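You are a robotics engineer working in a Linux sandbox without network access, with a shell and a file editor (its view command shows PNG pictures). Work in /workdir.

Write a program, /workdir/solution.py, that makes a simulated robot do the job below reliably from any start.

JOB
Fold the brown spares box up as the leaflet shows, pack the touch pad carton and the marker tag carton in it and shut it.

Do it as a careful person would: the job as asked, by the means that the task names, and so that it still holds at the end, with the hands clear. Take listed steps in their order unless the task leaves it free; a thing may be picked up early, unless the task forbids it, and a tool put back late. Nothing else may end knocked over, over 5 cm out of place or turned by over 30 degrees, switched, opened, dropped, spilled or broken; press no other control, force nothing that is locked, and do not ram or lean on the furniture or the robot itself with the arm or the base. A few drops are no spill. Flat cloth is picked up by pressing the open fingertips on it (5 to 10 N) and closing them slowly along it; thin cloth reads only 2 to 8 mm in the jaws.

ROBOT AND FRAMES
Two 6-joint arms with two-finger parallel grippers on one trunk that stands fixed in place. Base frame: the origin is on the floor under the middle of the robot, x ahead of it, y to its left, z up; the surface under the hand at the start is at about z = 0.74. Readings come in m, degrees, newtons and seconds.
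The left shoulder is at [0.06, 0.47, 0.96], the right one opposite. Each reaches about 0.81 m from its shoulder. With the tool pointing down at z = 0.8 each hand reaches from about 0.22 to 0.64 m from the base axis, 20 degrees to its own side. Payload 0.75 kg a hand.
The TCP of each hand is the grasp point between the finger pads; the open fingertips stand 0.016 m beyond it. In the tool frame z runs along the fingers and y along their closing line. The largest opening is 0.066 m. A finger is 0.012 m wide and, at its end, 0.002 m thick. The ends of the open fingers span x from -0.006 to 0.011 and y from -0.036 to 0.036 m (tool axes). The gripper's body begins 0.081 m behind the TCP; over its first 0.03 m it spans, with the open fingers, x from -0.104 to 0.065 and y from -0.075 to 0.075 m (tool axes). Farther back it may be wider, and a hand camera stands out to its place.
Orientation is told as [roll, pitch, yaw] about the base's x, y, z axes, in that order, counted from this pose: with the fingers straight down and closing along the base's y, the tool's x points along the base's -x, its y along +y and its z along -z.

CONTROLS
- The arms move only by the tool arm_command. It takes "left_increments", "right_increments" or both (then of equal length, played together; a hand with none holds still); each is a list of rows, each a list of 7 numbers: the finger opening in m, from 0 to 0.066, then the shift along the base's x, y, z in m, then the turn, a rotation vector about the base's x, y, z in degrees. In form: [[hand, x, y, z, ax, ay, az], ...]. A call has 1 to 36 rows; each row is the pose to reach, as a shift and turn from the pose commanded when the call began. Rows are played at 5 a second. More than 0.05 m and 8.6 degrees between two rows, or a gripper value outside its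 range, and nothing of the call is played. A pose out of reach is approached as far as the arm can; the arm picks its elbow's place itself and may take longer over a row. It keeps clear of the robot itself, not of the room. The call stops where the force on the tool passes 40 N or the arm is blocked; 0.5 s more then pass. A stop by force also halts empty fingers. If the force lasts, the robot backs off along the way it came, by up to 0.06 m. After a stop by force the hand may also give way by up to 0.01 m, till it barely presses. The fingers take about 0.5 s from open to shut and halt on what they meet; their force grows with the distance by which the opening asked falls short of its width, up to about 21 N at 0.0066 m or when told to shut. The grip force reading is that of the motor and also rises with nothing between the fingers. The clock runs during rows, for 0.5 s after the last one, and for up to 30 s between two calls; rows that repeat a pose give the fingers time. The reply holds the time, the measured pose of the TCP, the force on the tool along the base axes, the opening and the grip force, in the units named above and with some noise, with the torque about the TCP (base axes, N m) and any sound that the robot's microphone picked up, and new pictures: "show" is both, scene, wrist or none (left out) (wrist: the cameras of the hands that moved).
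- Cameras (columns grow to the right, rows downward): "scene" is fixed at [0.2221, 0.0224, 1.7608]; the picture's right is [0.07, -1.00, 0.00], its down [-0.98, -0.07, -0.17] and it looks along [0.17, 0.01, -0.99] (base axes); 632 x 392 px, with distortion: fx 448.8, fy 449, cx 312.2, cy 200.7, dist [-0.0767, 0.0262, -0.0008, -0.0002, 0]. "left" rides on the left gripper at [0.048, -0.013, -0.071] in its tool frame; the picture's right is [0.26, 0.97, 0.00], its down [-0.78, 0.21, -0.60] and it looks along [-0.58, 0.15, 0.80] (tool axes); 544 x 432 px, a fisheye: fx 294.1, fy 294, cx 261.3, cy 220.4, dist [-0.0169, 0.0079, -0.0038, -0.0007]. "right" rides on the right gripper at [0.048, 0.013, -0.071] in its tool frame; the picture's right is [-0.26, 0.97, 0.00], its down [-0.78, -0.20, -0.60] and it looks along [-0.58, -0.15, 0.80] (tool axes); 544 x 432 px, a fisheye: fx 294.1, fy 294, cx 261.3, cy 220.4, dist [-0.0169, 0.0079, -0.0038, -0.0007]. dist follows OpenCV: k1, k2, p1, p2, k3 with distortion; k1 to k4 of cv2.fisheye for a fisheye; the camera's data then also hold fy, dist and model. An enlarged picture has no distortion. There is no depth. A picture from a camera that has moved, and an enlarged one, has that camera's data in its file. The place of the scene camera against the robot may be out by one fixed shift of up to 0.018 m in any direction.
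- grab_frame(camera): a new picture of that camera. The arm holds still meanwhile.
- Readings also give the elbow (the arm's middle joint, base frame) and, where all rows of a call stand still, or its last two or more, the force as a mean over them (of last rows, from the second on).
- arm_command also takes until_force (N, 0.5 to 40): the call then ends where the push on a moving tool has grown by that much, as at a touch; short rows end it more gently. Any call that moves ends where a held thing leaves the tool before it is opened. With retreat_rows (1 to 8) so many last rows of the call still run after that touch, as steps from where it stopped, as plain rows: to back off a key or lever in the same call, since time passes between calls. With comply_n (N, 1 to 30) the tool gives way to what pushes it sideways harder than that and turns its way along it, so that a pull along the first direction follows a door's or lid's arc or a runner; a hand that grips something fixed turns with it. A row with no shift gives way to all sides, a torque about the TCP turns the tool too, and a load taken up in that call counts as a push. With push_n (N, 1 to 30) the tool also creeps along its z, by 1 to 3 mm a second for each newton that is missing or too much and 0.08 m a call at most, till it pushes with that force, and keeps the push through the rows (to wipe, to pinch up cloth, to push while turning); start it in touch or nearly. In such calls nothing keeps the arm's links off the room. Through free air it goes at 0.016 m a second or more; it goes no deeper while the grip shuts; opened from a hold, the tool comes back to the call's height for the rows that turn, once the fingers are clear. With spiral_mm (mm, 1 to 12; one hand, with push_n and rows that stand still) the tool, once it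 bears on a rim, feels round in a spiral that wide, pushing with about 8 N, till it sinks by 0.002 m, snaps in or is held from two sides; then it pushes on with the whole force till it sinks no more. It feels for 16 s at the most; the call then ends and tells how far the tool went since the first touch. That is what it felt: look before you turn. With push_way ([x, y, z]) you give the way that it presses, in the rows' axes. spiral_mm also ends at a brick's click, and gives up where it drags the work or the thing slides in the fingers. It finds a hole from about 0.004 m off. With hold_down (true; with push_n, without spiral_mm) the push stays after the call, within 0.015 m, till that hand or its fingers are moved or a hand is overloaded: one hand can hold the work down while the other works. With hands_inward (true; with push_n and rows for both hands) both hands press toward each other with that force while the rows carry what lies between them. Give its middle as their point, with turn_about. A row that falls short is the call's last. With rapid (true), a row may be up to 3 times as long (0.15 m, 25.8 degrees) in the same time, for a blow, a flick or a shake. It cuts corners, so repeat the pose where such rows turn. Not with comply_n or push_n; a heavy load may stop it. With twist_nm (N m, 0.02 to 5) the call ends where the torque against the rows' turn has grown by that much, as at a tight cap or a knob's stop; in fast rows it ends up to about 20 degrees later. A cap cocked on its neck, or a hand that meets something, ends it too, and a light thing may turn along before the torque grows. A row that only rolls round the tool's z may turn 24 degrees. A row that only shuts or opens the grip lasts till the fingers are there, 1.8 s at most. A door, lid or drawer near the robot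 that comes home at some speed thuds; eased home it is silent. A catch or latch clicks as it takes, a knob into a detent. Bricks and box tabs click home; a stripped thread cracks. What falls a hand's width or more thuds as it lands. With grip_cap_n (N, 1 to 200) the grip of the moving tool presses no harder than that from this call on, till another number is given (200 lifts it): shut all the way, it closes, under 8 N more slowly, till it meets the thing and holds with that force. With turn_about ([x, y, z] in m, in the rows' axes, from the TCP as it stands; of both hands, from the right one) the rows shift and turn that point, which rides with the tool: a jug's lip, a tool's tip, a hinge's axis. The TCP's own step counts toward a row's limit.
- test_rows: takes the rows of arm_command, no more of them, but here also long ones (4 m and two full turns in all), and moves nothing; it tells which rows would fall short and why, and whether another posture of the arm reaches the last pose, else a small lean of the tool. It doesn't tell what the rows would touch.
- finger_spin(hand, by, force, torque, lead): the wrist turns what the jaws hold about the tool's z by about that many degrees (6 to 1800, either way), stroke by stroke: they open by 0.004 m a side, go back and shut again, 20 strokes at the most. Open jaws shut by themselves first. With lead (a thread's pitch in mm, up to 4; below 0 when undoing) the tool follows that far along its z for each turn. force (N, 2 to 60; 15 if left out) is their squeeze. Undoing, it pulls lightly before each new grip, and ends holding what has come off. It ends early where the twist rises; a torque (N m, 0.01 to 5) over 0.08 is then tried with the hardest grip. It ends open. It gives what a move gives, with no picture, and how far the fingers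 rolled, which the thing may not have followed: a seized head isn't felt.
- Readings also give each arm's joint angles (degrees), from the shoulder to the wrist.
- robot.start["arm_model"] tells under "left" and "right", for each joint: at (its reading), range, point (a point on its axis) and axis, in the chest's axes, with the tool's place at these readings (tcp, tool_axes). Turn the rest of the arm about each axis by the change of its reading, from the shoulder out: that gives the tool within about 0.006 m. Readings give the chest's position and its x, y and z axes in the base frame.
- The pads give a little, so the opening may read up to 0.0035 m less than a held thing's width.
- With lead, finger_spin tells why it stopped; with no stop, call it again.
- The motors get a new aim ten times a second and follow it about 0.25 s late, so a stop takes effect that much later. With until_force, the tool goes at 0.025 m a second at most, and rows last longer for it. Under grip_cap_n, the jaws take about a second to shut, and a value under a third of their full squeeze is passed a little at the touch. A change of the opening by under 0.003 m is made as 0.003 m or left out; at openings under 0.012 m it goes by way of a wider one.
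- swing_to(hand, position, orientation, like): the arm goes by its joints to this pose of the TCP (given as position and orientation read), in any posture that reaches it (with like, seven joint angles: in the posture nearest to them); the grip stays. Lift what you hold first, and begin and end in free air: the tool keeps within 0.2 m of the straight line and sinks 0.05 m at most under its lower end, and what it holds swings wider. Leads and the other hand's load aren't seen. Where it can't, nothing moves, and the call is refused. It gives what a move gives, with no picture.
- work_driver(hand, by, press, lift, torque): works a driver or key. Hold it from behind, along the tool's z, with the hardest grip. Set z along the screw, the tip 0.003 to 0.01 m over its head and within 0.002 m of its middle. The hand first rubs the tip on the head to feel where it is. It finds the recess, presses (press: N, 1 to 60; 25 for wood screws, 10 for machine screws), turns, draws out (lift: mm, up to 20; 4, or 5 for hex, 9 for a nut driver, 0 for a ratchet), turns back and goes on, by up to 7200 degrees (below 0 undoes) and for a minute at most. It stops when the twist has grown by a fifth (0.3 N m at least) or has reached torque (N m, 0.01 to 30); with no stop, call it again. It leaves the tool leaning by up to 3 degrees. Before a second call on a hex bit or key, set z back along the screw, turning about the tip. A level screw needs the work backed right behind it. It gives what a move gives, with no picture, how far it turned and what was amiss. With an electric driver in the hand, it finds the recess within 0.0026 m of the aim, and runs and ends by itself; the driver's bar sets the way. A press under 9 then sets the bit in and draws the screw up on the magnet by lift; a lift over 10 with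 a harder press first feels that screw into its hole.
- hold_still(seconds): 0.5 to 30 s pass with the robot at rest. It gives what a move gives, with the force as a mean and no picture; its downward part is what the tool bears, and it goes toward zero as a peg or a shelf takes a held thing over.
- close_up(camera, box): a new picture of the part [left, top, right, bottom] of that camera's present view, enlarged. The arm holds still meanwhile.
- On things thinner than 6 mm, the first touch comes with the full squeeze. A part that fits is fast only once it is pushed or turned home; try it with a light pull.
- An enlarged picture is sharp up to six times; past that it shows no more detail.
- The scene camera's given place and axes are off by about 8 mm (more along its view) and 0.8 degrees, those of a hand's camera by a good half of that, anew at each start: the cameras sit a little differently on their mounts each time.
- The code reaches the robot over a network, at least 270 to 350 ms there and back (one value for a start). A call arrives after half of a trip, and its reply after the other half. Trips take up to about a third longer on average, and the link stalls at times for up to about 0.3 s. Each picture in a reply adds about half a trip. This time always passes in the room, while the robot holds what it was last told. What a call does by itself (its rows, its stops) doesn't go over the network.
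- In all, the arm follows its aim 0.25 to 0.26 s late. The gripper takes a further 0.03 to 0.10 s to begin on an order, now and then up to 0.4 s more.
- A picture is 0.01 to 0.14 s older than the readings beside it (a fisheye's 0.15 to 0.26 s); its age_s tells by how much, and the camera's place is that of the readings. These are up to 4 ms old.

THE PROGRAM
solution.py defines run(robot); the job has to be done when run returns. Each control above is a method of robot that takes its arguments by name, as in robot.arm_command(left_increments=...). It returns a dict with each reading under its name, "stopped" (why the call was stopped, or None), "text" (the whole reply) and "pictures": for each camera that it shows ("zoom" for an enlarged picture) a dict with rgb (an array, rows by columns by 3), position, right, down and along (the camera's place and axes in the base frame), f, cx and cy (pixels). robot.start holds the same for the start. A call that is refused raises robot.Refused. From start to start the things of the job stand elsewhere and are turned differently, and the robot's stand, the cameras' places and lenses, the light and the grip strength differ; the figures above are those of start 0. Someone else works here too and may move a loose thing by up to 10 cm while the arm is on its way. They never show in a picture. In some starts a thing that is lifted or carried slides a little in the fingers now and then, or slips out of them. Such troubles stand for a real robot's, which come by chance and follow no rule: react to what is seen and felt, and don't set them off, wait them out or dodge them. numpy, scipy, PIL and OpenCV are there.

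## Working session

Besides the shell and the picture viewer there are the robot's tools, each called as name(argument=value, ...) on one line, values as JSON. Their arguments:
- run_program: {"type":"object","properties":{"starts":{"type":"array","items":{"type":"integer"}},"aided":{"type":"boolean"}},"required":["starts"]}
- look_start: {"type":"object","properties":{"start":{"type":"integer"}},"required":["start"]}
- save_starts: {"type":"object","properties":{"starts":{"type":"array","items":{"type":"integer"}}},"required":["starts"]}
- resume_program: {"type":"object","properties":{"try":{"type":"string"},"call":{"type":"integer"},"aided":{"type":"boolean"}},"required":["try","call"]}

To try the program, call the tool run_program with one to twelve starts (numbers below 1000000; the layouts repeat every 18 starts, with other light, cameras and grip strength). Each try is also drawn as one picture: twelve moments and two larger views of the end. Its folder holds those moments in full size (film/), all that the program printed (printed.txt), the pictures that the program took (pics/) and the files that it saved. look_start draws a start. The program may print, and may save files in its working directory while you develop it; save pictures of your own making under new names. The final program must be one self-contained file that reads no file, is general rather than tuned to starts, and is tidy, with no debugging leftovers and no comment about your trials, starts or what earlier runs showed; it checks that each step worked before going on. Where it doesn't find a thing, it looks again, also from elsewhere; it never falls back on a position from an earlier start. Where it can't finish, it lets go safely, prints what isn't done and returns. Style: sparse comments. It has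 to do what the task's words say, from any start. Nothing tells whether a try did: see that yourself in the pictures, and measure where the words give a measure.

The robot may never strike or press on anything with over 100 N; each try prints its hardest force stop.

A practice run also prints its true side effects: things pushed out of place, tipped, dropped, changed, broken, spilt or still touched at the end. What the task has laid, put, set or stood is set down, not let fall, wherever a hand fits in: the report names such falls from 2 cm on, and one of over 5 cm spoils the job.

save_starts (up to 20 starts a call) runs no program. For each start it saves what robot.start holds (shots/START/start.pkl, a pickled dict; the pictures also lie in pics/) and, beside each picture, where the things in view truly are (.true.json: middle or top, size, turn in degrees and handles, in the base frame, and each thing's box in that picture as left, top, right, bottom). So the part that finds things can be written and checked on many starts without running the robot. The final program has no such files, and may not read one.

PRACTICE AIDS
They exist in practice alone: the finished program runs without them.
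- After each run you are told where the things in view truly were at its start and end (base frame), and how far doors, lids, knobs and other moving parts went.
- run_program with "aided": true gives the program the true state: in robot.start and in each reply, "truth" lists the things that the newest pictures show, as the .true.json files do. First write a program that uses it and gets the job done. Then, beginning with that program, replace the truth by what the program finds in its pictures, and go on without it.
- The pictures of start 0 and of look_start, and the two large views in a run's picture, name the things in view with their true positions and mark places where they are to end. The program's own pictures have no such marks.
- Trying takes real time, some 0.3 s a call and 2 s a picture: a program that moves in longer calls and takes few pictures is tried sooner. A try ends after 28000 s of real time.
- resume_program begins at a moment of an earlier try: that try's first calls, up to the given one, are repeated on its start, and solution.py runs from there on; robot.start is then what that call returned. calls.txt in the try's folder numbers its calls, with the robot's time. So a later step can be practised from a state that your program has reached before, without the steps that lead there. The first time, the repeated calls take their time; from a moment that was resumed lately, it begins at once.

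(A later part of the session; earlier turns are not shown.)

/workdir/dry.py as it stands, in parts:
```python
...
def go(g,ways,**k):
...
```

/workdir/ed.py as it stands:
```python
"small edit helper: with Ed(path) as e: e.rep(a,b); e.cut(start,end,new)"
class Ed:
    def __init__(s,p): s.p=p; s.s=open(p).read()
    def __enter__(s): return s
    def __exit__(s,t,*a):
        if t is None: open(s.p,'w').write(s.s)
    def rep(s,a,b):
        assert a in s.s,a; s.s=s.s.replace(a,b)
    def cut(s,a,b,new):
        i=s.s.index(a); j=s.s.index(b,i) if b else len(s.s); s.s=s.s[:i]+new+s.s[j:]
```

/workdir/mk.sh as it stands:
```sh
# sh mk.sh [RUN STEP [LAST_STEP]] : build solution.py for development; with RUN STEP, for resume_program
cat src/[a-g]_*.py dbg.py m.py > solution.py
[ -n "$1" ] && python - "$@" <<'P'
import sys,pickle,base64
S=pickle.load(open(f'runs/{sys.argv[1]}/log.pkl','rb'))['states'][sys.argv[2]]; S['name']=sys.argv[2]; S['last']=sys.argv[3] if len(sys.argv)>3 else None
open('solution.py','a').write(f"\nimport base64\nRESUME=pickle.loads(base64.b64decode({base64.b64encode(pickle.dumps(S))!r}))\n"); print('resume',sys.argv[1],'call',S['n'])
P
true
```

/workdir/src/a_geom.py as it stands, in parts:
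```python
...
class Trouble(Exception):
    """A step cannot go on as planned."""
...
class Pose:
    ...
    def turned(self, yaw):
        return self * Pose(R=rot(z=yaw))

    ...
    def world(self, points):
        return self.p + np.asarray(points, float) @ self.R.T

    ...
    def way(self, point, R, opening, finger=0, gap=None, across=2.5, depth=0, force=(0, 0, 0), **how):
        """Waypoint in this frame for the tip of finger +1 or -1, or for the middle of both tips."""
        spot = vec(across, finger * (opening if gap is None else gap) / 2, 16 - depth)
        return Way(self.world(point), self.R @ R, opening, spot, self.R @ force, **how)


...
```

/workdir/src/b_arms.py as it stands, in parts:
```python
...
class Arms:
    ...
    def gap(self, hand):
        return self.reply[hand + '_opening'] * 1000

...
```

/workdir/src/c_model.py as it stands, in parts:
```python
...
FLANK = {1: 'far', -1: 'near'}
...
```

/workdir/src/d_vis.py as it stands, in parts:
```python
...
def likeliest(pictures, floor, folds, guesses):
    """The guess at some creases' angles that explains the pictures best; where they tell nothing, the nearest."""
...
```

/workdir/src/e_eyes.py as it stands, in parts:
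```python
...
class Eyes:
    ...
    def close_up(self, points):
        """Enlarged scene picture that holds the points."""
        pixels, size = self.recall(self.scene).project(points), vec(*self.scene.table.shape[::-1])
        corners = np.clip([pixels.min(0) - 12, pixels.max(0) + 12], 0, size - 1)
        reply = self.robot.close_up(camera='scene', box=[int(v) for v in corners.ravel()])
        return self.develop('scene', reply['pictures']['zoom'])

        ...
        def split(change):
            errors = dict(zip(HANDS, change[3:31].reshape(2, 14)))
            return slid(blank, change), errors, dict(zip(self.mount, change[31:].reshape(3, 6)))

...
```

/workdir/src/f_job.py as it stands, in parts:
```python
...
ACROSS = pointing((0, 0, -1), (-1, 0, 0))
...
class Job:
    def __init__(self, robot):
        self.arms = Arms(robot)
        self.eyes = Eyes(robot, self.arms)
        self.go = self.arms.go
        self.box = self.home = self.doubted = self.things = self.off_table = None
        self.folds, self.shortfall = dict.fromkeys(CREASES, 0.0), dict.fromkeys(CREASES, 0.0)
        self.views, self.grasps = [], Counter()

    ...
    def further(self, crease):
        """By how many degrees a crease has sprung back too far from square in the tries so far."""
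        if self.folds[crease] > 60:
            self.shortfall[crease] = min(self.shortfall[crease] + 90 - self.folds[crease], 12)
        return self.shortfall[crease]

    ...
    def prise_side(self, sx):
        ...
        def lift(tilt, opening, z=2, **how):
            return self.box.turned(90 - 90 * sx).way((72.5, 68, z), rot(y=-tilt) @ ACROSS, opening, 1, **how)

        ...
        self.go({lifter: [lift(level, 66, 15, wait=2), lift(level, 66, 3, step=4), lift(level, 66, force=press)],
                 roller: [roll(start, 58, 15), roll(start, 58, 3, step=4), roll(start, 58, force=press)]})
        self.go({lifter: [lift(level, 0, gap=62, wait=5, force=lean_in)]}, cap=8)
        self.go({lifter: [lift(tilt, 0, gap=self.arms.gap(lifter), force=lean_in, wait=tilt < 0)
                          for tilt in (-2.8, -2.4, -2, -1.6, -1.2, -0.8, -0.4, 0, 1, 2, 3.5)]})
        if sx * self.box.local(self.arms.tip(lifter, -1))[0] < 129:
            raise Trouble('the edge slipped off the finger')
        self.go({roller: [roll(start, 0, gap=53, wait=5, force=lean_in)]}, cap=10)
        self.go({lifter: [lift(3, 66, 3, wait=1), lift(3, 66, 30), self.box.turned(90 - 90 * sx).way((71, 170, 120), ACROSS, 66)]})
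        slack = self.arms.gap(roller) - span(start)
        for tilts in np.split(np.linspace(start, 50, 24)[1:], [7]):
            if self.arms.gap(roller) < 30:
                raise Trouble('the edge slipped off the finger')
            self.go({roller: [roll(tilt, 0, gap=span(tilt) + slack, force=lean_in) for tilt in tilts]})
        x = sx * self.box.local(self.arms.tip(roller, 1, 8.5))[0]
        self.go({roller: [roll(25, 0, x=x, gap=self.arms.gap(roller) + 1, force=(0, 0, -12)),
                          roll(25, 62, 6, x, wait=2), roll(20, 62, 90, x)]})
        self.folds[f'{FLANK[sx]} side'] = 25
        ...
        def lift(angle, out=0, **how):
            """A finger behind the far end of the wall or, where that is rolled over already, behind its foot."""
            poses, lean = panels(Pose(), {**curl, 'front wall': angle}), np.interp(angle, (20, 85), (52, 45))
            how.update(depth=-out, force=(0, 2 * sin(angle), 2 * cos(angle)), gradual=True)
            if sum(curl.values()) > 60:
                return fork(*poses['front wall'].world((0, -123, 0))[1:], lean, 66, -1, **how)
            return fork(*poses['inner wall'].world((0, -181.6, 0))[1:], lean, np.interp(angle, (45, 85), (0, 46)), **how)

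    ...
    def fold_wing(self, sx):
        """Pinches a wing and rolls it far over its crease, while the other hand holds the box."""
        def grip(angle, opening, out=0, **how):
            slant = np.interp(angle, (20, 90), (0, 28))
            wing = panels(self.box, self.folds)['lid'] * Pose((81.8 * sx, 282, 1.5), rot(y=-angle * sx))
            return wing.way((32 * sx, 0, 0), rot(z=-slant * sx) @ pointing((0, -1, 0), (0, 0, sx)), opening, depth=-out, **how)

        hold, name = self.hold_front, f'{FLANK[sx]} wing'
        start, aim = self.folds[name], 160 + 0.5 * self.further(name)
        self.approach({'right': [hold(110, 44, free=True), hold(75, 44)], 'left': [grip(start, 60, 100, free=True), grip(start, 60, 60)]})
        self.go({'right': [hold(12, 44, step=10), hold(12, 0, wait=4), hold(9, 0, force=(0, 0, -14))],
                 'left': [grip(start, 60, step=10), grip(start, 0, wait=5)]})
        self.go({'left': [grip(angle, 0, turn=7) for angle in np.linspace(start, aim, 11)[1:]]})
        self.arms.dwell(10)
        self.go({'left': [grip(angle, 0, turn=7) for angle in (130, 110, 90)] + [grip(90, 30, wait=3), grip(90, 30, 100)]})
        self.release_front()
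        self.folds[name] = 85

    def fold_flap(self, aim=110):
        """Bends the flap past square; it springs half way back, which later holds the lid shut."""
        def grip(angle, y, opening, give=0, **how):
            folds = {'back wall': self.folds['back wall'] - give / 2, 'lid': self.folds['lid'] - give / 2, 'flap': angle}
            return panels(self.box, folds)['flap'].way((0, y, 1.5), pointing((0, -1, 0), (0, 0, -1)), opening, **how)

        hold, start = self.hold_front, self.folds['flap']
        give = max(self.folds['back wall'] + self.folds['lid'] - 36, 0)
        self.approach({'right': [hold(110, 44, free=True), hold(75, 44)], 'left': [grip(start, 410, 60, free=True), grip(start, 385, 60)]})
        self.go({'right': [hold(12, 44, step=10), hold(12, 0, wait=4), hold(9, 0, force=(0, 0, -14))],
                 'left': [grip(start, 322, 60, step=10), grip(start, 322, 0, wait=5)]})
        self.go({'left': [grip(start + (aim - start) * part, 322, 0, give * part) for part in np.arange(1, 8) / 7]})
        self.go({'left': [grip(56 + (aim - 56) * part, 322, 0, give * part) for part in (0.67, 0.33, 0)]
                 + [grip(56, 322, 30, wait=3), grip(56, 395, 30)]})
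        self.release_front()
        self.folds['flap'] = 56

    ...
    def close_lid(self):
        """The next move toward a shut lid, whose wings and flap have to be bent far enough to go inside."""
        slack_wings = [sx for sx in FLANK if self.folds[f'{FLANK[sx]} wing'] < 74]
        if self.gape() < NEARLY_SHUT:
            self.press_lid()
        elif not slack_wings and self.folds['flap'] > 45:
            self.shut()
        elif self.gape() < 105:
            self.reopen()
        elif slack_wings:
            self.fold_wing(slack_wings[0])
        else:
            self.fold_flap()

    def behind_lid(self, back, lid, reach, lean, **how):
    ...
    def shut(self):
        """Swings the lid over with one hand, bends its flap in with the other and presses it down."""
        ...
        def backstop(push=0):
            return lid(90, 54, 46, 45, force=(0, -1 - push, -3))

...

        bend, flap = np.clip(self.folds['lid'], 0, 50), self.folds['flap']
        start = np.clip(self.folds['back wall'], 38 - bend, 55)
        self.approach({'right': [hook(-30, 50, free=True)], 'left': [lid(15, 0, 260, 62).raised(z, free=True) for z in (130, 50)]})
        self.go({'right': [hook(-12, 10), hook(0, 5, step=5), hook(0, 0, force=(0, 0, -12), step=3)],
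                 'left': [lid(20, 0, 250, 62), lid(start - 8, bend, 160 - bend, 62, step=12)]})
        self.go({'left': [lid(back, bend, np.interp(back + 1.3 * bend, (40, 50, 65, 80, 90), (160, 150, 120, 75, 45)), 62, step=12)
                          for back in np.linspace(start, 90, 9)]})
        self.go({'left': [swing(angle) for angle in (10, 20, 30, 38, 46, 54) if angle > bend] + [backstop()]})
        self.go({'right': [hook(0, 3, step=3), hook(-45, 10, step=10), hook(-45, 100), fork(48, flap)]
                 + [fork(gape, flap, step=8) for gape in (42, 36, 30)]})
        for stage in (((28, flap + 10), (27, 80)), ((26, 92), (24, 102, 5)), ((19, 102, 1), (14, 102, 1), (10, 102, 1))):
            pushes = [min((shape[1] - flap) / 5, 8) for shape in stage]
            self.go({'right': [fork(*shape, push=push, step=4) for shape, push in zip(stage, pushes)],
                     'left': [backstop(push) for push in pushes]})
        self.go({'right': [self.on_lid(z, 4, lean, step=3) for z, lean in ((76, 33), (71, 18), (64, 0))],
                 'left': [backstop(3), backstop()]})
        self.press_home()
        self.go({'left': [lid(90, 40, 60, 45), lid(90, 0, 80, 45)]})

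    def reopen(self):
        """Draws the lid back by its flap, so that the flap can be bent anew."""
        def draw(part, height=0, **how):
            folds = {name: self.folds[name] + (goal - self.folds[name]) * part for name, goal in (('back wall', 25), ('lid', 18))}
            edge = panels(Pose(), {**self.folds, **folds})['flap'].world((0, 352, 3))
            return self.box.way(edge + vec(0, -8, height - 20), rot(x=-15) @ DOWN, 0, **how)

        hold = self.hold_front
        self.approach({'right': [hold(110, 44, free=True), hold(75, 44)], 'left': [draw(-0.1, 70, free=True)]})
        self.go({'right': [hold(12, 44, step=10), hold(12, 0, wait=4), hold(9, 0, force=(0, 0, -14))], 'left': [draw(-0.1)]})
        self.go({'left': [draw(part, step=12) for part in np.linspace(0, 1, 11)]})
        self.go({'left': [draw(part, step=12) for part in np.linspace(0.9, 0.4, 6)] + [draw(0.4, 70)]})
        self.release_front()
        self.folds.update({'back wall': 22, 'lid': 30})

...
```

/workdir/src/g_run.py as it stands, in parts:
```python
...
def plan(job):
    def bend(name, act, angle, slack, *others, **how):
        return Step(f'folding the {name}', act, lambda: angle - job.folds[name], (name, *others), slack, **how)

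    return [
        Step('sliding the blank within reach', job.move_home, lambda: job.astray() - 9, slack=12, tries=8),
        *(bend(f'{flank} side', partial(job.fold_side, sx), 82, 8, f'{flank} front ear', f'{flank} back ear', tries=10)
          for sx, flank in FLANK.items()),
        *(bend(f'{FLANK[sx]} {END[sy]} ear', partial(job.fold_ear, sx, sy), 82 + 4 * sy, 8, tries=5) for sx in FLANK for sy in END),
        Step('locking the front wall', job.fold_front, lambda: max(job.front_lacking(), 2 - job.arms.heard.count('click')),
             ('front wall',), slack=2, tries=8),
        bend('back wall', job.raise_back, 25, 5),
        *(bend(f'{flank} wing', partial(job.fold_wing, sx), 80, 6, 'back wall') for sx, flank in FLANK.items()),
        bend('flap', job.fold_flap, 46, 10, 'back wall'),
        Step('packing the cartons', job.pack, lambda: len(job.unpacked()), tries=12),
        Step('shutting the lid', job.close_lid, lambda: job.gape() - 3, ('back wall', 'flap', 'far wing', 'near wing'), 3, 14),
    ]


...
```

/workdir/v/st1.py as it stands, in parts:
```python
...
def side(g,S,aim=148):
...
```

```bash
cd /workdir; for r in runs/061_* runs/056_*; do echo "$r: $(grep -E 'close_lid ' $r/trace.txt | sed -n 4p | cut -d' ' -f4- | cut -c1-150)"; done; grep -E 'close_lid' runs/061_start22/trace.txt | cut -c1-190
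```

```text
runs/061_start19: [406.8  46.3   0.9] L[-0.2 77.3 57.1] o55.9 F[-7  6  6] FB=90 bw=90 lid=53 Nw=88 Fw=86
runs/061_start22: [403.3  37.9   0. ] L[-0.9 76.9 57.5] o55.9 F[-9  7  6] bw=90 lid=52 Nw=88
runs/061_start24: [402.5  34.2   1. ] L[-1.4 77.  56.3] o56.0 F[-7  5  6] bw=90 lid=55 Nw=87
runs/061_start26: [396.6  35.7   0.2] L[-0.5 77.2 56.8] o56.0 F[-7  6  5] bw=91 lid=54 Nw=87
runs/061_start29: [402.1  30.7   0.9] L[-1.3 77.1 57.2] o56.3 F[-5  5  5] bw=90 lid=55 Nw=88 Fw=87
runs/061_start30: [406.6  37.   -1.9] L[-0.9 82.7 63.4] o56.7 F[-9 13 13] NB=98 FB=96 wt=81 iw=98 bw=91 lid=41 Nw=83
runs/061_start31: [400.2  37.3   0. ] L[-1.  76.9 56. ] o56.0 F[-8  7  6] FB=90 bw=90 lid=57 Nw=87 Fw=87
runs/061_start33: [402.1  30.7  -0.3] L[-0.1 76.4 56.6] o55.9 F[-6  6  5] bw=90 lid=54 Nw=87
runs/061_start34: [397.8  35.3  -0.1] L[-1.6 76.7 56.3] o56.0 F[-9  6  6] bw=90 lid=55 Fw=87
runs/061_start35: [398.5  43.3  -0.2] L[-2.  74.4 57.4] o56.0 F[-6  4  4] bw=90 lid=54 Nw=87
runs/056_start0: [401.9  42.5  -0.1] L[-0.5 77.  56.6] o56.0 F[-8  7  4] bw=90 lid=53 Nw=87
runs/056_start14: [397.9  35.1   1. ] L[ 0.7 76.9 57.2] o56.0 F[-5  5  5] fw=90 bw=90 lid=53 Nw=88 Fw=86
runs/056_start17: 
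runs/056_start2: [400.5  40.8  -0.2] L[-0.7 76.4 56.3] o55.9 F[-5  5  6] bw=91 lid=55 Nw=87 Fw=87
runs/056_start5: [401.4  40.3  -0.3] L[-0.3 76.4 57.6] o56.0 F[-8  7  6] bw=91 lid=52 Nw=88 Fw=86
runs/056_start9: [402.7  35.6   0.3] L[-0.3 76.8 56.3] o56.1 F[-7  7  5] bw=90 lid=54 Nw=87
#168 t735 close_lid [403.1  37.7   0.1] L[-31.5 403.7 105.6] o55.8 F[2 3 4] R[   1.6 -122.4   96.4] o11.6 F[-6 -4  4] 
#169 t739 close_lid [403.2  37.8   0. ] L[ -9.7 286.6  77.7] o55.8 F[-4  0 -3] R[ -0.6 -92.5  46.5] o12.8 F[-8 -5 14] 
#170 t745 close_lid [403.1  37.9   0.1] L[ -0.4 107.6  68.7] o55.8 F[-7  4  5] fw=91 bw=87 lid=5
#171 t749 close_lid [403.3  37.9   0. ] L[-0.9 76.9 57.5] o55.9 F[-9  7  6] bw=90 lid=52 Nw=88
#172 t755 close_lid [404.   37.    0.2] R[ -0.  -71.1 138.1] o27.5 F[2 1 4] fw=90 lid=60 fl=56
#173 t757 close_lid [403.6  37.8  -0.1] L[-2.8 72.7 57.7] o56.3 F[ 3  1 -4] R[  0.7 -65.8 123.4] o33.7 F[-7 -9  4] lid=62 fl=82
#174 t759 close_lid [403.   37.6  -0.3] L[-2.8 72.4 58. ] o56.4 F[ 2  2 -7] R[ -2.3 -56.7 111.9] o31.5 F[ -7 -10   5] fl=110
#175 t763 close_lid [401.1  35.5  -0.6] L[-2.7 72.6 58.9] o56.3 F[ 2  2 -6] R[ -2.8 -61.7  66.6] o31.3 F[ 0 -3  4] lid=79 Fw=87 fl=118
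#176 t766 close_lid [403.   35.    0.2] L[-3.3 75.  58.9] o55.8 F[ 3 -1 -3] R[ -0.6 -68.6  60.7] o35.0 F[-11 -13   2] bw=89 lid=88 fl=92
#177 t769 close_lid [403.2  35.3   0.2] R[ -0.3 -67.5 108.1] o35.0 F[ 1  1 -6] lid=91 fl=88
#178 t771 close_lid [403.2  35.3   0.2] L[  0.3 114.8 110.2] o55.8 F[ 8 -6 -6] 
#179 t774 close_lid. [403.2  35.2   0.1] L[-68.1 331.2 309.9] o65.8 F[ 1 -1 -6] R[ -72.3 -244.7  245.4] o66.0 F[9 5 2] 
== close_lid #180 [403.4  34.7   0.2] bw=89 lid=95 Nw=93 Fw=87 fl=102 ERR Nw+5 fl+14
```

```bash
cd /workdir; python - <<'P'
from ed import Ed
with Ed('src/f_job.py') as e:
    e.rep("160 + 0.5 * self.further(name)","162 + 0.5 * self.further(name)")
    e.rep("""        self.folds[name] = 85
""","""        self.folds[name] = 90
        self.caught.discard(sx)
""")
    e.rep("self.views, self.grasps = [], Counter()","self.views, self.grasps, self.caught = [], Counter(), set()")
    e.rep('''    def fold_flap(self, aim=110):
        """Bends the flap past square; it springs half way back, which later holds the lid shut."""''','''    def fold_flap(self, aim=110, rest=56):
        """Bends the flap past square; it springs half way back, which later holds the lid shut."""''')
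    e.rep("""[grip(56 + (aim - 56) * part, 322, 0, give * part) for part in (0.67, 0.33, 0)]
                 + [grip(56, 322, 30, wait=3), grip(56, 395, 30)]})""","""[grip(rest + (aim - rest) * part, 322, 0, give * part) for part in (0.67, 0.33, 0)]
                 + [grip(rest, 322, 30, wait=3), grip(rest, 395, 30)]})""")
    e.rep("self.folds['flap'] = 56","self.folds['flap'] = rest")
    e.rep("if self.folds[f'{FLANK[sx]} wing'] < 74]","if self.folds[f'{FLANK[sx]} wing'] < 74 or sx in self.caught]")
    e.rep("""        elif slack_wings:
            self.fold_wing(slack_wings[0])
        else:
            self.fold_flap()
""","""        elif not slack_wings:
            self.fold_flap()
        elif self.folds['flap'] > 20:
            self.fold_flap(-25, 0)
        else:
            self.fold_wing(slack_wings[0])
""")
    e.rep("""if angle > bend] + [backstop()]})
""","""if angle > bend] + [backstop()]})
        self.check_swing()
""")
    e.rep('''    def reopen(self):''','''    def check_swing(self):
        """Makes sure that the lid has come half way over, with no wing caught on a side."""
        view = self.eyes.close_up(self.box.world(list(product((-110, 110), (-110, 110), (50, 220)))))
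        folds = {**self.folds, 'back wall': 90, 'lid': 54}
        self.folds = {**folds, **likeliest([view], self.box, folds, [{'lid': angle} for angle in range(10, 75, 2)])}
        print('swing', self.folds['lid'])
        if self.folds['lid'] < 47:
            self.caught = {sx for sx in FLANK if self.folds[f'{FLANK[sx]} wing'] < 88}
            raise Trouble('the lid has caught on a side')

    def reopen(self):''')
with Ed('src/g_run.py') as e:
    e.rep("partial(job.fold_wing, sx), 80, 6, 'back wall')","partial(job.fold_wing, sx), 85, 9, 'back wall', tries=4)")
    e.rep("'near wing'), 3, 14),","'near wing'), 3, 20),")
P
sh mk.sh 061_start30 19
```

```text
resume 061_start30 call 178
```

resume_program(try="061_start30", call=178, aided=true)

```text
start 30: the program ran to its end; ended at 1014 s after 58 calls; force stops 0; side effects: none; picture: runs/064_start30/film.png
truly, at the start (base frame, m): brown spares box middle [0.441, 0.029, 0.741], turned 6.0 degrees; touch pad carton middle [0.342, -0.258, 0.749], turned 114.0 degrees; brown spares box inside top [0.44, 0.03, 0.743], turned 6.0 degrees; marker tag carton middle [0.575, -0.221, 0.749], turned 92.0 degrees; brown spares box left side middle [0.331, 0.016, 0.741], turned to 0.0 degrees (shut 90.0, open 0.0); brown spares box left back ear middle [0.318, 0.131, 0.741], turned to 0.0 degrees (shut 90.0, open 0.0); brown spares box back wall middle [0.428, 0.144, 0.741], turned to -0.0 degrees (shut 90.0, open 0.0); brown spares box left lid wing middle [0.315, 0.246, 0.741], turned to 0.0 degrees (shut 90.0, open 0.0); brown spares box left front ear middle [0.344, -0.1, 0.741], turned to -0.0 degrees (shut 90.0, open 0.0); brown spares box lid middle [0.415, 0.254, 0.741], turned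 to 0.0 degrees (shut 90.0, open 0.0); brown spares box front wall middle [0.454, -0.086, 0.741], turned to -0.0 degrees (shut 90.0, open 0.0); brown spares box right side middle [0.551, 0.041, 0.741], turned to 0.0 degrees (shut 90.0, open 0.0); brown spares box right back ear middle [0.537, 0.156, 0.741], turned to 0.0 degrees (shut 90.0, open 0.0); brown spares box inner wall middle [0.46, -0.14, 0.741], turned to 0.0 degrees (shut 90.0, open 0.0); brown spares box wall top middle [0.457, -0.113, 0.741], turned to -0.0 degrees (shut 90.0, open 0.0); tennis ball middle [0.499, -0.36, 0.777], turned -78.0 degrees
truly, at the end (base frame, m): brown spares box middle [0.396, 0.037, 0.741], turned 0.0 degrees; brown spares box inside top [0.396, 0.039, 0.743], turned 0.0 degrees; brown spares box wall top middle [0.396, -0.052, 0.79], turned to 82.8 degrees (shut 90.0, open 0.0); brown spares box front wall middle [0.396, -0.055, 0.766], turned to 89.4 degrees (shut 90.0, open 0.0); brown spares box lid flap middle [0.396, -0.043, 0.77], turned to 87.1 degrees (shut 90.0, open 0.0); brown spares box inner wall middle [0.396, -0.048, 0.767], turned to 96.3 degrees (shut 90.0, open 0.0); tennis ball middle [0.499, -0.36, 0.777], turned -78.0 degrees; small black dish middle [0.499, -0.36, 0.75], turned -78.0 degrees; brown spares box lid middle [0.396, 0.044, 0.79], turned to 92.5 degrees (shut 90.0, open 0.0); brown spares box left lid wing middle [0.315, 0.041, 0.771], turned to 91.5 degrees (shut 90.0, open 0.0); brown spares box left side middle [0.309, 0.037, 0.766], turned to 89.2 degrees (shut 90.0, open 0.0); brown spares box right lid wing middle [0.478, 0.04, 0.771], turned to 92.3 degrees (shut 90.0, open 0.0); brown spares box right side middle [0.483, 0.036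, 0.766], turned to 89.2 degrees (shut 90.0, open 0.0); brown spares box left back ear middle [0.337, 0.126, 0.766], turned to 89.4 degrees (shut 90.0, open 0.0); brown spares box back wall middle [0.397, 0.13, 0.766], turned to 87.4 degrees (shut 90.0, open 0.0)
truly, parts that move: brown spares box left side turns from 90 (shut) to 0 (open) degrees: 0 at the start, 0 to 90 on the way, 89.2 at the end; brown spares box left back ear turns from 90 (shut) to 0 (open) degrees: 0 at the start, 0 to 100.6 on the way, 89.4 at the end; brown spares box back wall turns from 90 (shut) to 0 (open) degrees: -0 at the start, -0 to 91 on the way, 87.4 at the end; brown spares box left lid wing turns from 90 (shut) to 0 (open) degrees: 0 at the start, 0 to 153.2 on the way, 91.5 at the end; brown spares box left front ear turns from 90 (shut) to 0 (open) degrees: -0 at the start, -0 to 89.6 on the way, 89.6 at the end; brown spares box lid turns from 90 (shut) to 0 (open) degrees: 0 at the start, -6.2 to 92.5 on the way, 92.5 at the end; brown spares box front wall turns from 90 (shut) to 0 (open) degrees: -0 at the start, -0 to 90.6 on the way, 89.4 at the end; brown spares box right side turns from 90 (shut) to 0 (open) degrees: 0 at the start, 0 to 89.2 on the way, 89.2 at the end
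swing 44
Looking again, since the lid has caught on a side.
  (in close_lid, state 1, #178-184)
swing 56
The box is folded, packed and shut.
tries
7
== move_home #192 [396.5  34.3  -1.1] bw=44 lid=15 Nw=81 Fw=87 fl=58 ERR fl+4
== close_lid #207 [397.5  35.9  -1.4] bw=43 lid=13 Nw=82 Fw=94 ERR fl+4
== close_lid #236 [399.   35.4  -0.6] bw=88 lid=92 Nw=93 Fw=90 fl=104 ERR fl+17
```

```bash
cd /workdir; cut -c1-190 runs/064_start30/trace.txt
```

```text
-- state 0
-- state 1
#179 t757 close_lid [401.9  39.2  -0.5] L[-30.5 403.6 105.8] o56.0 F[2 1 4] R[   1.  -122.6   96.4] o11.9 F[-8 -5  5] Ns=90 Fs=89 NB=90 FB=90 fw=90 wt=81 iw=98 bw=35 Nw=84 Fw=85 fl=55
#180 t762 close_lid [401.9  39.3  -0.5] L[ -9.8 285.7  79.2] o56.0 F[ 1  1 -7] R[  0.2 -92.3  46.3] o13.6 F[-7 -7 13] 
#181 t767 close_lid [402.   39.6  -0.5] L[  0.5 109.1  69.4] o56.0 F[-5  5  5] fw=91 bw=87 lid=4
#182 t771 close_lid [406.6  36.6  -1.9] L[-1.1 83.  63.3] o56.7 F[-7 12 14] NB=98 FB=97 bw=91 lid=41 Nw=82
#184 t775 close_lid [406.6  11.2  -0.5] L[  0.  144.9 117.3] o65.8 F[ 0  0 -7] R[  -0.3 -106.7  122.5] o38.8 F[ 4  3 -5] NB=92 FB=90 fw=90 bw=64 lid=22 Nw=80
#185 t778 close_lid. [406.7  11.4  -0.6] L[-81.9 359.4 307.6] o65.8 F[ 7 -1 -1] R[ -73.5 -219.   248.4] o65.8 F[8 6 0] bw=44 lid=18
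== close_lid #186 [407.2  10.9  -0.4] bw=45 lid=16 Nw=80 Fw=87 fl=58
-- state 2
#187 t788 move_home [406.6  11.3  -0.7] R[  1.2 -88.2  76. ] o43.7 F[0 1 4] NF=90
#188 t792 move_home [406.7  12.6  -0.7] R[  1.3 -88.8  12.6] o8.4 F[0 0 5] wt=83
#189 t794 move_home [396.5  34.2  -1.3] R[  1.  -88.8  12.6] o8.4 F[ -9 -13   2] bw=42
#190 t796 move_home [396.5  34.3  -1.3] R[ -1.  -86.9  99. ] o40.3 F[ 1  0 -7] 
#191 t799 move_home. [396.5  34.3  -1.2] L[-80.5 330.2 309. ] o65.8 F[8 1 3] R[ -68.  -246.5  247.3] o66.1 F[9 5 2] 
== move_home #192 [396.5  34.3  -1.1] bw=44 lid=15 Nw=81 Fw=87 fl=58 ERR fl+4
-- state 3
#193 t811 close_lid [396.5  34.5  -1.3] L[ -1.6 179.7 246.6] o59.8 F[ 11 -12   2] R[ -0.9 -88.3  75.8] o44.1 F[2 3 5] 
#194 t817 close_lid [396.4  34.2  -1.3] L[ -1.  209.9 192.8] o2.1 F[ 4 -4  1] R[  0.3 -88.9  11.4] o8.4 F[-1 -2 15] fl=58
#195 t824 close_lid [396.2  34.5  -1.1] L[ -0.3 280.8 130.8] o2.1 F[-6 -3  2] bw=28 lid=9 fl=-25
#196 t829 close_lid [396.4  34.8  -1.2] L[  1.6 255.5 254.4] o30.1 F[ 2 -1 -4] bw=41 lid=17 fl=-2
#197 t832 close_lid [396.4  34.8  -1.2] R[  0.4 -88.7  98.3] o40.3 F[ 0  2 -7] iw=97
#198 t834 close_lid. [396.5  34.8  -1.2] L[-77.1 328.2 309.5] o66.1 F[ 8 -1  1] R[ -65.9 -248.6  247.4] o66.1 F[9 5 1] 
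== close_lid #199 [396.6  34.9  -1. ] bw=43 lid=16 Nw=81 Fw=87 fl=-2
-- state 4
#200 t847 close_lid [396.4  34.8  -1.2] L[ 84.6 180.9 231.9] o59.8 F[2 1 4] R[  0.4 -88.   73.7] o44.1 F[-1 -1  3] 
#201 t854 close_lid [396.1  35.3  -1.1] L[ 82.6 174.7 172.5] o2.1 F[1 0 4] R[  1.5 -88.8  12.3] o8.4 F[-3 -4 18] bw=40 Fw=87
#202 t858 close_lid [396.8  35.6  -1.4] L[ 50.3 195.5 159.4] o2.8 F[ 8 -4  0] bw=38 Fw=154 fl=-18
#203 t869 close_lid [396.9  35.6  -1.4] bw=40 lid=16
#204 t874 close_lid [397.2  35.9  -1.6] L[ 79.6 179.6 268.6] o30.1 F[-8  4 -4] bw=42 Fw=93 fl=-4
#205 t877 close_lid [397.2  36.   -1.6] R[  0.3 -90.5  99.6] o40.3 F[-1  0 -6] 
#206 t882 close_lid. [397.2  35.9  -1.5] L[-81.3 328.1 308.9] o66.1 F[7 1 3] R[ -64.5 -248.1  247. ] o66.1 F[9 6 2] 
== close_lid #207 [397.5  35.9  -1.4] bw=43 lid=13 Nw=82 Fw=94 ERR fl+4
-- state 5
#208 t896 close_lid [397.2  36.   -1.6] L[-91.3 187.9 230.3] o59.8 F[0 0 4] R[  1.2 -87.8  75.1] o44.1 F[2 3 4] 
#209 t902 close_lid [397.4  36.8  -1.7] L[-87.7 177.8 170.8] o2.1 F[-1  0  4] R[  1.  -88.9  12.8] o8.4 F[ -8 -11  19] iw=98 Nw=82
#210 t906 close_lid [397.6  36.9  -1.9] L[-54.  199.8 157.3] o3.5 F[-2  3  5] bw=40 lid=14 Nw=153 fl=-19
#211 t917 close_lid [398.   36.9  -1.7] 
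#212 t923 close_lid [398.   37.2  -1.6] L[-81.8 186.7 268.9] o30.1 F[ 1 -1 -4] lid=16 Nw=92 fl=-4
#213 t926 close_lid [398.1  37.4  -1.6] R[ -0.8 -89.8  99.7] o40.3 F[ 0  0 -6] 
#214 t931 close_lid. [398.1  37.6  -1.5] L[-80.5 327.9 309.7] o66.1 F[ 7 -1  1] R[ -65.4 -249.5  247.1] o66.1 F[10  6  1] bw=41
== close_lid #215 [398.7  37.2  -1.3] bw=42 lid=14 Nw=91 Fw=92
-- state 6
#216 t942 close_lid [398.1  37.6  -1.6] L[ -0.6 265.5 236.6] o59.8 F[0 1 5] R[  0.2 -88.5  77.1] o44.1 F[2 2 4] 
#217 t948 close_lid [398.2  37.5  -1.5] L[  0.1 229.5 183.7] o2.1 F[1 1 5] R[  2.1 -89.   12.6] o8.4 F[ 2  1 16] 
#218 t953 close_lid [397.9  37.7  -1.5] L[ -0.1 264.1 134.1] o2.1 F[-6  6  3] bw=24 lid=14 fl=106
#219 t958 close_lid [397.8  37.7  -1.4] L[  0.7 192.8 253.3] o30.1 F[-8  7 -2] bw=39 lid=17 fl=53
#220 t961 close_lid [397.8  37.6  -1.4] R[ -0.5 -89.8  99.5] o40.3 F[ 0  1 -6] iw=96
#221 t963 close_lid. [397.9  37.6  -1.4] L[-79.1 328.9 311. ] o66.1 F[8 0 3] R[ -64.4 -247.   247.9] o66.1 F[9 5 1] 
== close_lid #222 [398.4  37.8  -1.2] bw=40 lid=16 Nw=90 Fw=95 fl=54
-- state 7
#223 t975 close_lid [397.9  37.5  -1.4] L[-31.2 404.6 105.8] o56.0 F[2 1 4] R[   0.6 -120.    96.9] o12.3 F[-7 -5  3] 
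#224 t980 close_lid [398.1  37.7  -1.4] L[ -7.4 244.8 106. ] o56.0 F[ 1  1 -7] R[  0.5 -91.8  46.2] o13.6 F[-5 -6 11] 
#225 t984 close_lid [398.1  37.8  -1.5] L[ 0.6 97.3 67.5] o56.0 F[-5  3  5] fw=91 bw=84 lid=24
#226 t988 close_lid [398.1  37.9  -1.5] L[-2.6 75.  57. ] o56.0 F[-7  6  5] bw=91 lid=55
#228 t994 close_lid [398.4  37.1  -1.4] R[  0.1 -70.1 139.9] o26.9 F[1 2 4] fw=89 lid=60
#229 t997 close_lid [399.1  38.4  -1.4] L[-2.5 73.5 56.3] o56.3 F[ 7 -2 -5] R[ -0.2 -65.9 123.6] o33.3 F[ -8 -10   4] lid=64 fl=80
#230 t998 close_lid [397.4  38.   -1.5] L[-2.4 74.  56.4] o56.3 F[ 7  1 -8] R[ -3.1 -57.1 111.6] o33.6 F[-5 -9  5] bw=89 fl=106
#231 t1002 close_lid [395.9  36.3  -1.2] L[-3.3 73.  57.2] o56.7 F[ 3  2 -5] R[ -3.6 -63.   67.3] o32.5 F[ 1 -3  3] bw=90 lid=79 fl=114
#232 t1005 close_lid [398.2  35.   -0.8] L[-0.3 75.8 59.9] o56.0 F[ 0 -1 -2] R[ -2.  -69.1  61.4] o34.3 F[-10 -13   1] NB=90 bw=87 lid=89 fl=89
#233 t1008 close_lid [398.6  35.5  -0.6] R[ -1.8 -68.8 111.3] o37.1 F[ 0  0 -6] lid=92 fl=87
#234 t1010 close_lid [398.6  35.5  -0.6] L[  2.3 116.4 108.6] o56.0 F[ 8 -4 -6] 
#235 t1013 close_lid. [398.4  35.4  -0.4] L[-76.  333.1 308.8] o66.1 F[ 6 -1 -1] R[ -69.6 -243.6  246.5] o66.1 F[9 4 2] 
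== close_lid #236 [399.   35.4  -0.6] bw=88 lid=92 Nw=93 Fw=90 fl=104 ERR fl+17
```

```bash
cd /workdir; python - <<'P'
from ed import Ed
with Ed('src/f_job.py') as e:
    e.rep("        print('swing', self.folds['lid'])\n","")
    e.rep("if self.folds['lid'] < 47:","if self.folds['lid'] < 48:")
P
cat runs/061_start35/printed.txt | cut -c1-200 | head; grep -E '^#(4[89]|5[0-9]|6[0-4]) ' runs/061_start35/trace.txt | cut -c1-170; echo; for r in runs/061_* runs/056_*; do grep -E 'fold_side-1 ' $r/trace.txt | sed -n 2,4p | grep -o 'R\[[^]]*\] o[0-9.]* F\[[^]]*\]' | sed -E 's/.*F//' | tr '\n' ' '; echo -n ' | '; grep -E 'fold_side\+1 ' $r/trace.txt | sed -n 2,4p | grep -o 'L\[[^]]*\] o[0-9.]* F\[[^]]*\]' | sed -E 's/.*F//' | tr '\n' ' '; echo; done
```

```text
  #51 STOP stopped in row 1 (right hand): the force on the tool passed its limit at 40 N (the reading
  #51 TEXT stops so far: 1, the hardest at 40 N
Looking again, since stopped in row 1 (right hand): the force on the tool passed its limit at 40 N (the readings are from after the stop); the commanded pose is now the measured one.
  #52 TEXT stops so far: 1, the hardest at 40 N
  (in fold_side-1, state 5, #45-52)
  #53 TEXT stops so far: 1, the hardest at 40 N
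  #54 TEXT stops so far: 1, the hardest at 40 N
  #55 TEXT stops so far: 1, the hardest at 40 N
  #57 TEXT stops so far: 1, the hardest at 40 N
  #58 TEXT stops so far: 1, the hardest at 40 N
#48 t190 fold_side-1 [396.3  32.7  -1. ] R[-109.   -66.9    2.7] o57.4 F[-10 -11  24] 
#49 t195 fold_side-1 [396.5  32.7  -1.1] R[-106.1  -66.9    5.5] o52.2 F[-11 -13  25] Ns=7
#50 t197 fold_side-1 [396.7  32.7  -1. ] L[-106.3   63.1    4.9] o53.6 F[-8  6 20] 
#51 t198 fold_side-1 [398.4  33.5  -0.7] R[-112.5  -66.6    6.8] o64.8 F[5 6 4] 
#52 t201 fold_side-1 [403.3  32.1  -1.3] L[-113.    85.3  113. ] o66.1 F[ 0 -1 -6] R[-111.1  -66.   112.3] o66.1 F[ 1  2 -7] 
#53 t207 fold_side-1. [403.4  32.2  -1.3] L[-86.5 329.5 308.8] o66.1 F[ 3 -1 -4] R[ -70.7 -245.9  245.7] o66.1 F[9 5 1] 
#54 t208 fold_side-1. [403.4  32.2  -1.3] 
#55 t209 fold_side-1. [403.4  32.2  -1.3] 
#57 t218 fold_side-1 [403.3  32.1  -1.3] L[-109.    62.2   63.4] o58.1 F[ 2 -1  4] R[-104.9  -67.6   59.2] o66.1 F[1 1 4] 
#58 t222 fold_side-1 [404.   31.1  -1.3] L[-110.1   62.2    5. ] o57.4 F[-6  8 26] R[-106.4  -66.9    3. ] o65.8 F[ 0 -1 24] 
#59 t224 fold_side-1 [404.   30.8  -1.2] R[-109.2  -66.5    2.6] o59.5 F[ -9 -11  27] 
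#60 t228 fold_side-1 [404.3  30.8  -1.3] R[-105.8  -66.3    5.4] o52.8 F[-10 -11  24] Ns=7
#61 t230 fold_side-1 [404.6  30.8  -1.3] L[-107.3   62.3    4.9] o51.8 F[-5  2 22] 
#62 t233 fold_side-1 [405.8  31.6  -1. ] R[ -72.8 -169.4  120. ] o65.8 F[ 7  9 -3] 
#63 t236 fold_side-1 [405.8  31.6  -1. ] L[-106.    62.5   11.5] o51.1 F[-8  6 21] Ns=24
#64 t240 fold_side-1 [406.7  31.5  -0.8] L[-99.8  63.2  22.7] o44.4 F[-13   9  23] Ns=59

[ 1  1 27] [-10 -13  27] [-10 -13  25]  | [ 0  1 24] [11 -6 17] [12 -6 18] 
[-2 -5 28] [ -9 -12  30] [-12 -13  25]  | [ 6 -6 24] [ 3  1 17] [13 -7 18] 
[-2 -4 26] [ -8 -13  29] [ -9 -10  25]  | [-7  6 22] [14 -8 17] [11 -6 19] 
[ 3  3 28] [ -9 -10  30] [-10 -12  24]  | [ 0  0 24] [ 7 -4 18] [14 -9 16] 
[-4 -9 24] [-5 -5 23] [-8 -9 21]  | [-5  3 27] [12 -6 24] [ 6 -2 20] 
[ 0  0 27] [-5 -2 27] [ -7 -11  24]  | [ 4 -4 26] [ 9 -5 18] [11 -7 19] 
[-3 -4 25] [-7 -8 24] [ -9 -11  22]  | [ 2 -1 25] [ 3  1 18] [13 -8 18] 
[-3 -7 24] [ -9 -11  24] [ -6 -10  23]  | [ 1 -3 24] [10 -6 17] [13 -8 16] 
[ 1  2 28] [-8 -7 25] [-7 -9 22]  | [-11   9  24] [15 -8 23] [13 -8 17] 
[ 3  6 27] [-10 -11  24] [-11 -13  25]  | [ 4 -4 23] [ 3  0 17] [14 -8 17] 
[ 3  5 28] [-6 -4 30] [-11 -13  25]  | [-13  11  24] [ 8 -3 18] [11 -8 18] 
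[ -5 -10  26] [-10 -13  27] [-7 -9 22]  | [-17  13  23] [14 -9 18] [16 -9 16] 
[-4 -3 24] [ -9 -12  27] [-10 -12  25]  | [-11   8  22] [11 -6 18] [13 -8 17] 
[-4 -8 24] [ -9 -11  24] [-6 -7 20]  | [-3  2 21] [-7  7 17] [12 -7 16] 
[ 1  0 29] [-8 -9 28] [ -9 -11  23]  | [-7  6 25] [-3  5 20] [10 -5 19] 
[ 1 -2 30] [-11 -14  27] [ -9 -10  22]  | [ 3 -3 22] [-2  4 18] [ 15 -10  17] 
```

```bash
cd /workdir; ls runs/061_start35; sed -n '49,53p' runs/061_start35/calls.txt | cut -c1-400; grep -E '^#(4[5-7]) ' runs/061_start35/trace.txt | cut -c1-170
```

```text
calls.txt
film
film.png
log.pkl
pics
printed.txt
solution.py
trace.txt
49 194.8 s arm_command
50 196.8 s arm_command
51 197.9 s arm_command
52 201.4 s arm_command
53 206.8 s arm_command
#46 t185 fold_side-1 [395.9  33.4  -1. ] L[-108.4   59.9   62.7] o57.7 F[ 1 -2  4] R[-104.3  -67.4   58.8] o66.1 F[1 1 4] 
#47 t188 fold_side-1 [396.2  33.1  -0.9] L[-108.1   62.9    5.3] o57.0 F[-7  9 28] R[-105.  -67.    3.] o65.8 F[ 3  6 27] 
```

```bash
cd /workdir; grep -hE 'Looking again|Stopping' runs/05[5-9]_*/printed.txt runs/06*/printed.txt | cut -c1-110 | sort | uniq -c | sort -rn; grep -c 'left the tool' runs/05[5-6]_*/printed.txt runs/061*/printed.txt | tr '\n' ' '; grep -h 'left the tool' runs/05[5-6]_*/printed.txt runs/061*/printed.txt | cut -c1-150 | head -8; for r in runs/061_* runs/056_*; do echo -n "$(basename $r) $(grep -A1 '^tries' $r/printed.txt | tail -1) ; "; done
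```

```text
      6 Looking again, since the touch pad carton has moved.
      3 Stopping, since packing the cartons did not succeed. Not done: packing the cartons, shutting the lid.
      2 Looking again, since the marker tag carton is not squarely in the fingers.
      2 Looking again, since the box seems to have moved.
      2 Looking again, since stopped in row 11 (right hand): the force on the tool passed its limit at 40 N (the readi
      1 Stopping, since shutting the lid did not succeed. Not done: shutting the lid.
      1 Looking again, since the touch pad carton is not squarely in the fingers.
      1 Looking again, since the lid has caught on a side.
      1 Looking again, since stopped in row 5 (right hand): the force on the tool passed its limit at 40 N (the readin
      1 Looking again, since stopped in row 12 (right hand): the force on the tool passed its limit at 40 N (the readi
      1 Looking again, since stopped in row 1 (right hand): the force on the tool passed its limit at 40 N (the readin
runs/055_start10/printed.txt:0 runs/055_start3/printed.txt:0 runs/055_start7/printed.txt:0 runs/056_start0/printed.txt:0 runs/056_start14/printed.txt:0 runs/056_start17/printed.txt:0 runs/056_start2/printed.txt:0 runs/056_start5/printed.txt:0 runs/056_start9/printed.txt:0 runs/061_start19/printed.txt:0 runs/061_start22/printed.txt:0 runs/061_start24/printed.txt:0 runs/061_start26/printed.txt:0 runs/061_start29/printed.txt:0 runs/061_start30/printed.txt:3 runs/061_start31/printed.txt:0 runs/061_start33/printed.txt:0 runs/061_start34/printed.txt:0 runs/061_start35/printed.txt:0   #105 STOP stopped in row 6 (right hand): the held thing left the tool; the commanded pose is now the
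  #238 STOP stopped in row 14 (left hand): the held thing left the tool; the commanded pose is now the
  #286 STOP stopped in row 13 (left hand): the held thing left the tool; the commanded pose is now the
061_start19 22211111111121 ; 061_start22 22211111111121 ; 061_start24 22211111111121 ; 061_start26 22211111111121 ; 061_start29 32211111111121 ; 061_start30 222111111111314 ; 061_start31 22211111111121 ; 061_start33 32211111111131 ; 061_start34 22211111111131 ; 061_start35 22311111111131 ; 056_start0 22211111111122 ; 056_start14 32211111111136 ; 056_start17 22211111111112 ; 056_start2 22211111111122 ; 056_start5 22211111111123 ; 056_start9 22211111111122 ; 
```

```bash
cd /workdir; python - <<'P'
from ed import Ed
with Ed('src/f_job.py') as e:
    e.rep("""        self.go({lifter: [lift(3, 66, 3, wait=1), lift(3, 66, 30), self.box.turned(90 - 90 * sx).way((71, 170, 120), ACROSS, 66)]})
""","""        self.go({lifter: [lift(3.5, 0, gap=self.arms.gap(lifter), force=(0, 0, -11), wait=1), lift(3, 66, 3, wait=1), lift(3, 66, 30),
                          self.box.turned(90 - 90 * sx).way((71, 170, 120), ACROSS, 66)]})
""")
P
cat src/[a-g]_*.py > /tmp/s.py; python - <<'P'
import ast,re,collections
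s=open('/tmp/s.py').read(); t=ast.parse(s)
names=set()
for n in ast.walk(t):
    if isinstance(n,(ast.FunctionDef,ast.ClassDef)): names.add(n.name)
    if isinstance(n,ast.Name) and isinstance(n.ctx,ast.Store): names.add(n.id)
    if isinstance(n,ast.Attribute) and isinstance(n.ctx,ast.Store): names.add(n.attr)
    if isinstance(n,ast.alias): names.add(n.asname or n.name)
print([n for n in names if len(re.findall(r'\b%s\b'%n,s))<2])
for f in ast.walk(t):
    if isinstance(f,ast.FunctionDef):
        used=collections.Counter(n.id for n in ast.walk(f) if isinstance(n,ast.Name) and isinstance(n.ctx,ast.Load))
        un=[a.arg for a in f.args.args if a.arg!='self' and not used[a.arg]]+[n.id for n in ast.walk(f) if isinstance(n,ast.Name) and isinstance(n.ctx,ast.Store) and not used[n.id] and n.id!='_']
        if un: print(f.name,un)
L=s.split('\n'); print(len(L),collections.Counter(min(len(l)//10*10,150) for l in L if len(l)>=110))
P
sh mk.sh; timeout 300 python dry.py 0 14 2>&1 | tail -12 | cut -c1-200
```

```text
['__mul__', 'run']
1552 Counter({110: 74, 120: 31, 130: 16, 140: 2})
14   raise_side:1099 r-JOINT:[58. 40. 97.  6. 14. 53.]
14   raise_side:1100 r-JOINT:[58. 40. 97.  6. 14. 53.]
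14   raise_side:1112 r-JOINT:[58. 40. 97.  6. 14. 53.]
14 fetch marker tag carton [589. -59. 740.] [ 540. -180.  848.]
0 The box is folded, packed and shut. tries 12211111111121 
14 Looking again, since the lid has caught on a side.   (in close_lid, state 36, #167-173) Looking again, since the lid has caught on a side.   (in close_lid, state 37, #175-181) Looking again, since 
```

```bash
cd /workdir; grep -n "survey\|approach\|close_up" dry.py | cut -c1-220; python - <<'P'
s=open('/tmp/s.py').read().split('\n')
for i,l in enumerate(s):
    if len(l)>132: print(i+1,len(l),l.strip()[:60])
P
```

```text
32:    close_up=hold_still=grab_frame
54:        f=[x for x in traceback.extract_stack() if x.filename=='solution.py' and x.name not in('go','from_hands','approach')][-1]; t='  %s:%d '%(f.name,f.lineno)+' '.join('%s-%s:%s'%(*k,v) for k,v in bad.items())
1018 133 ways += [press(hand, end, force=5 * unit(end - start) + vec(
1060 134 self.go({lifter: [lift(3.5, 0, gap=self.arms.gap(lifter), fo
1143 144 self.go({pusher: [jaws(69, 62, 48, 48, gradual=True, step=4)
1194 134 self.go({'right': [roll(angle) for angle in (15, 30, 45, 60,
1203 136 self.go({'right': [astride(-88, 9, 0, 12), astride(-88, 4, 0
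1258 138 self.approach({'right': [hold(110, 44, free=True), hold(75, 
1276 139 self.approach({'right': [hold(110, 44, free=True), hold(75, 
1366 148 views = self.eyes.from_hands({'right': [at(source, 40, 66), 
1371 133 views = self.approach({'right': [at(source, 82, 0, step=12),
```

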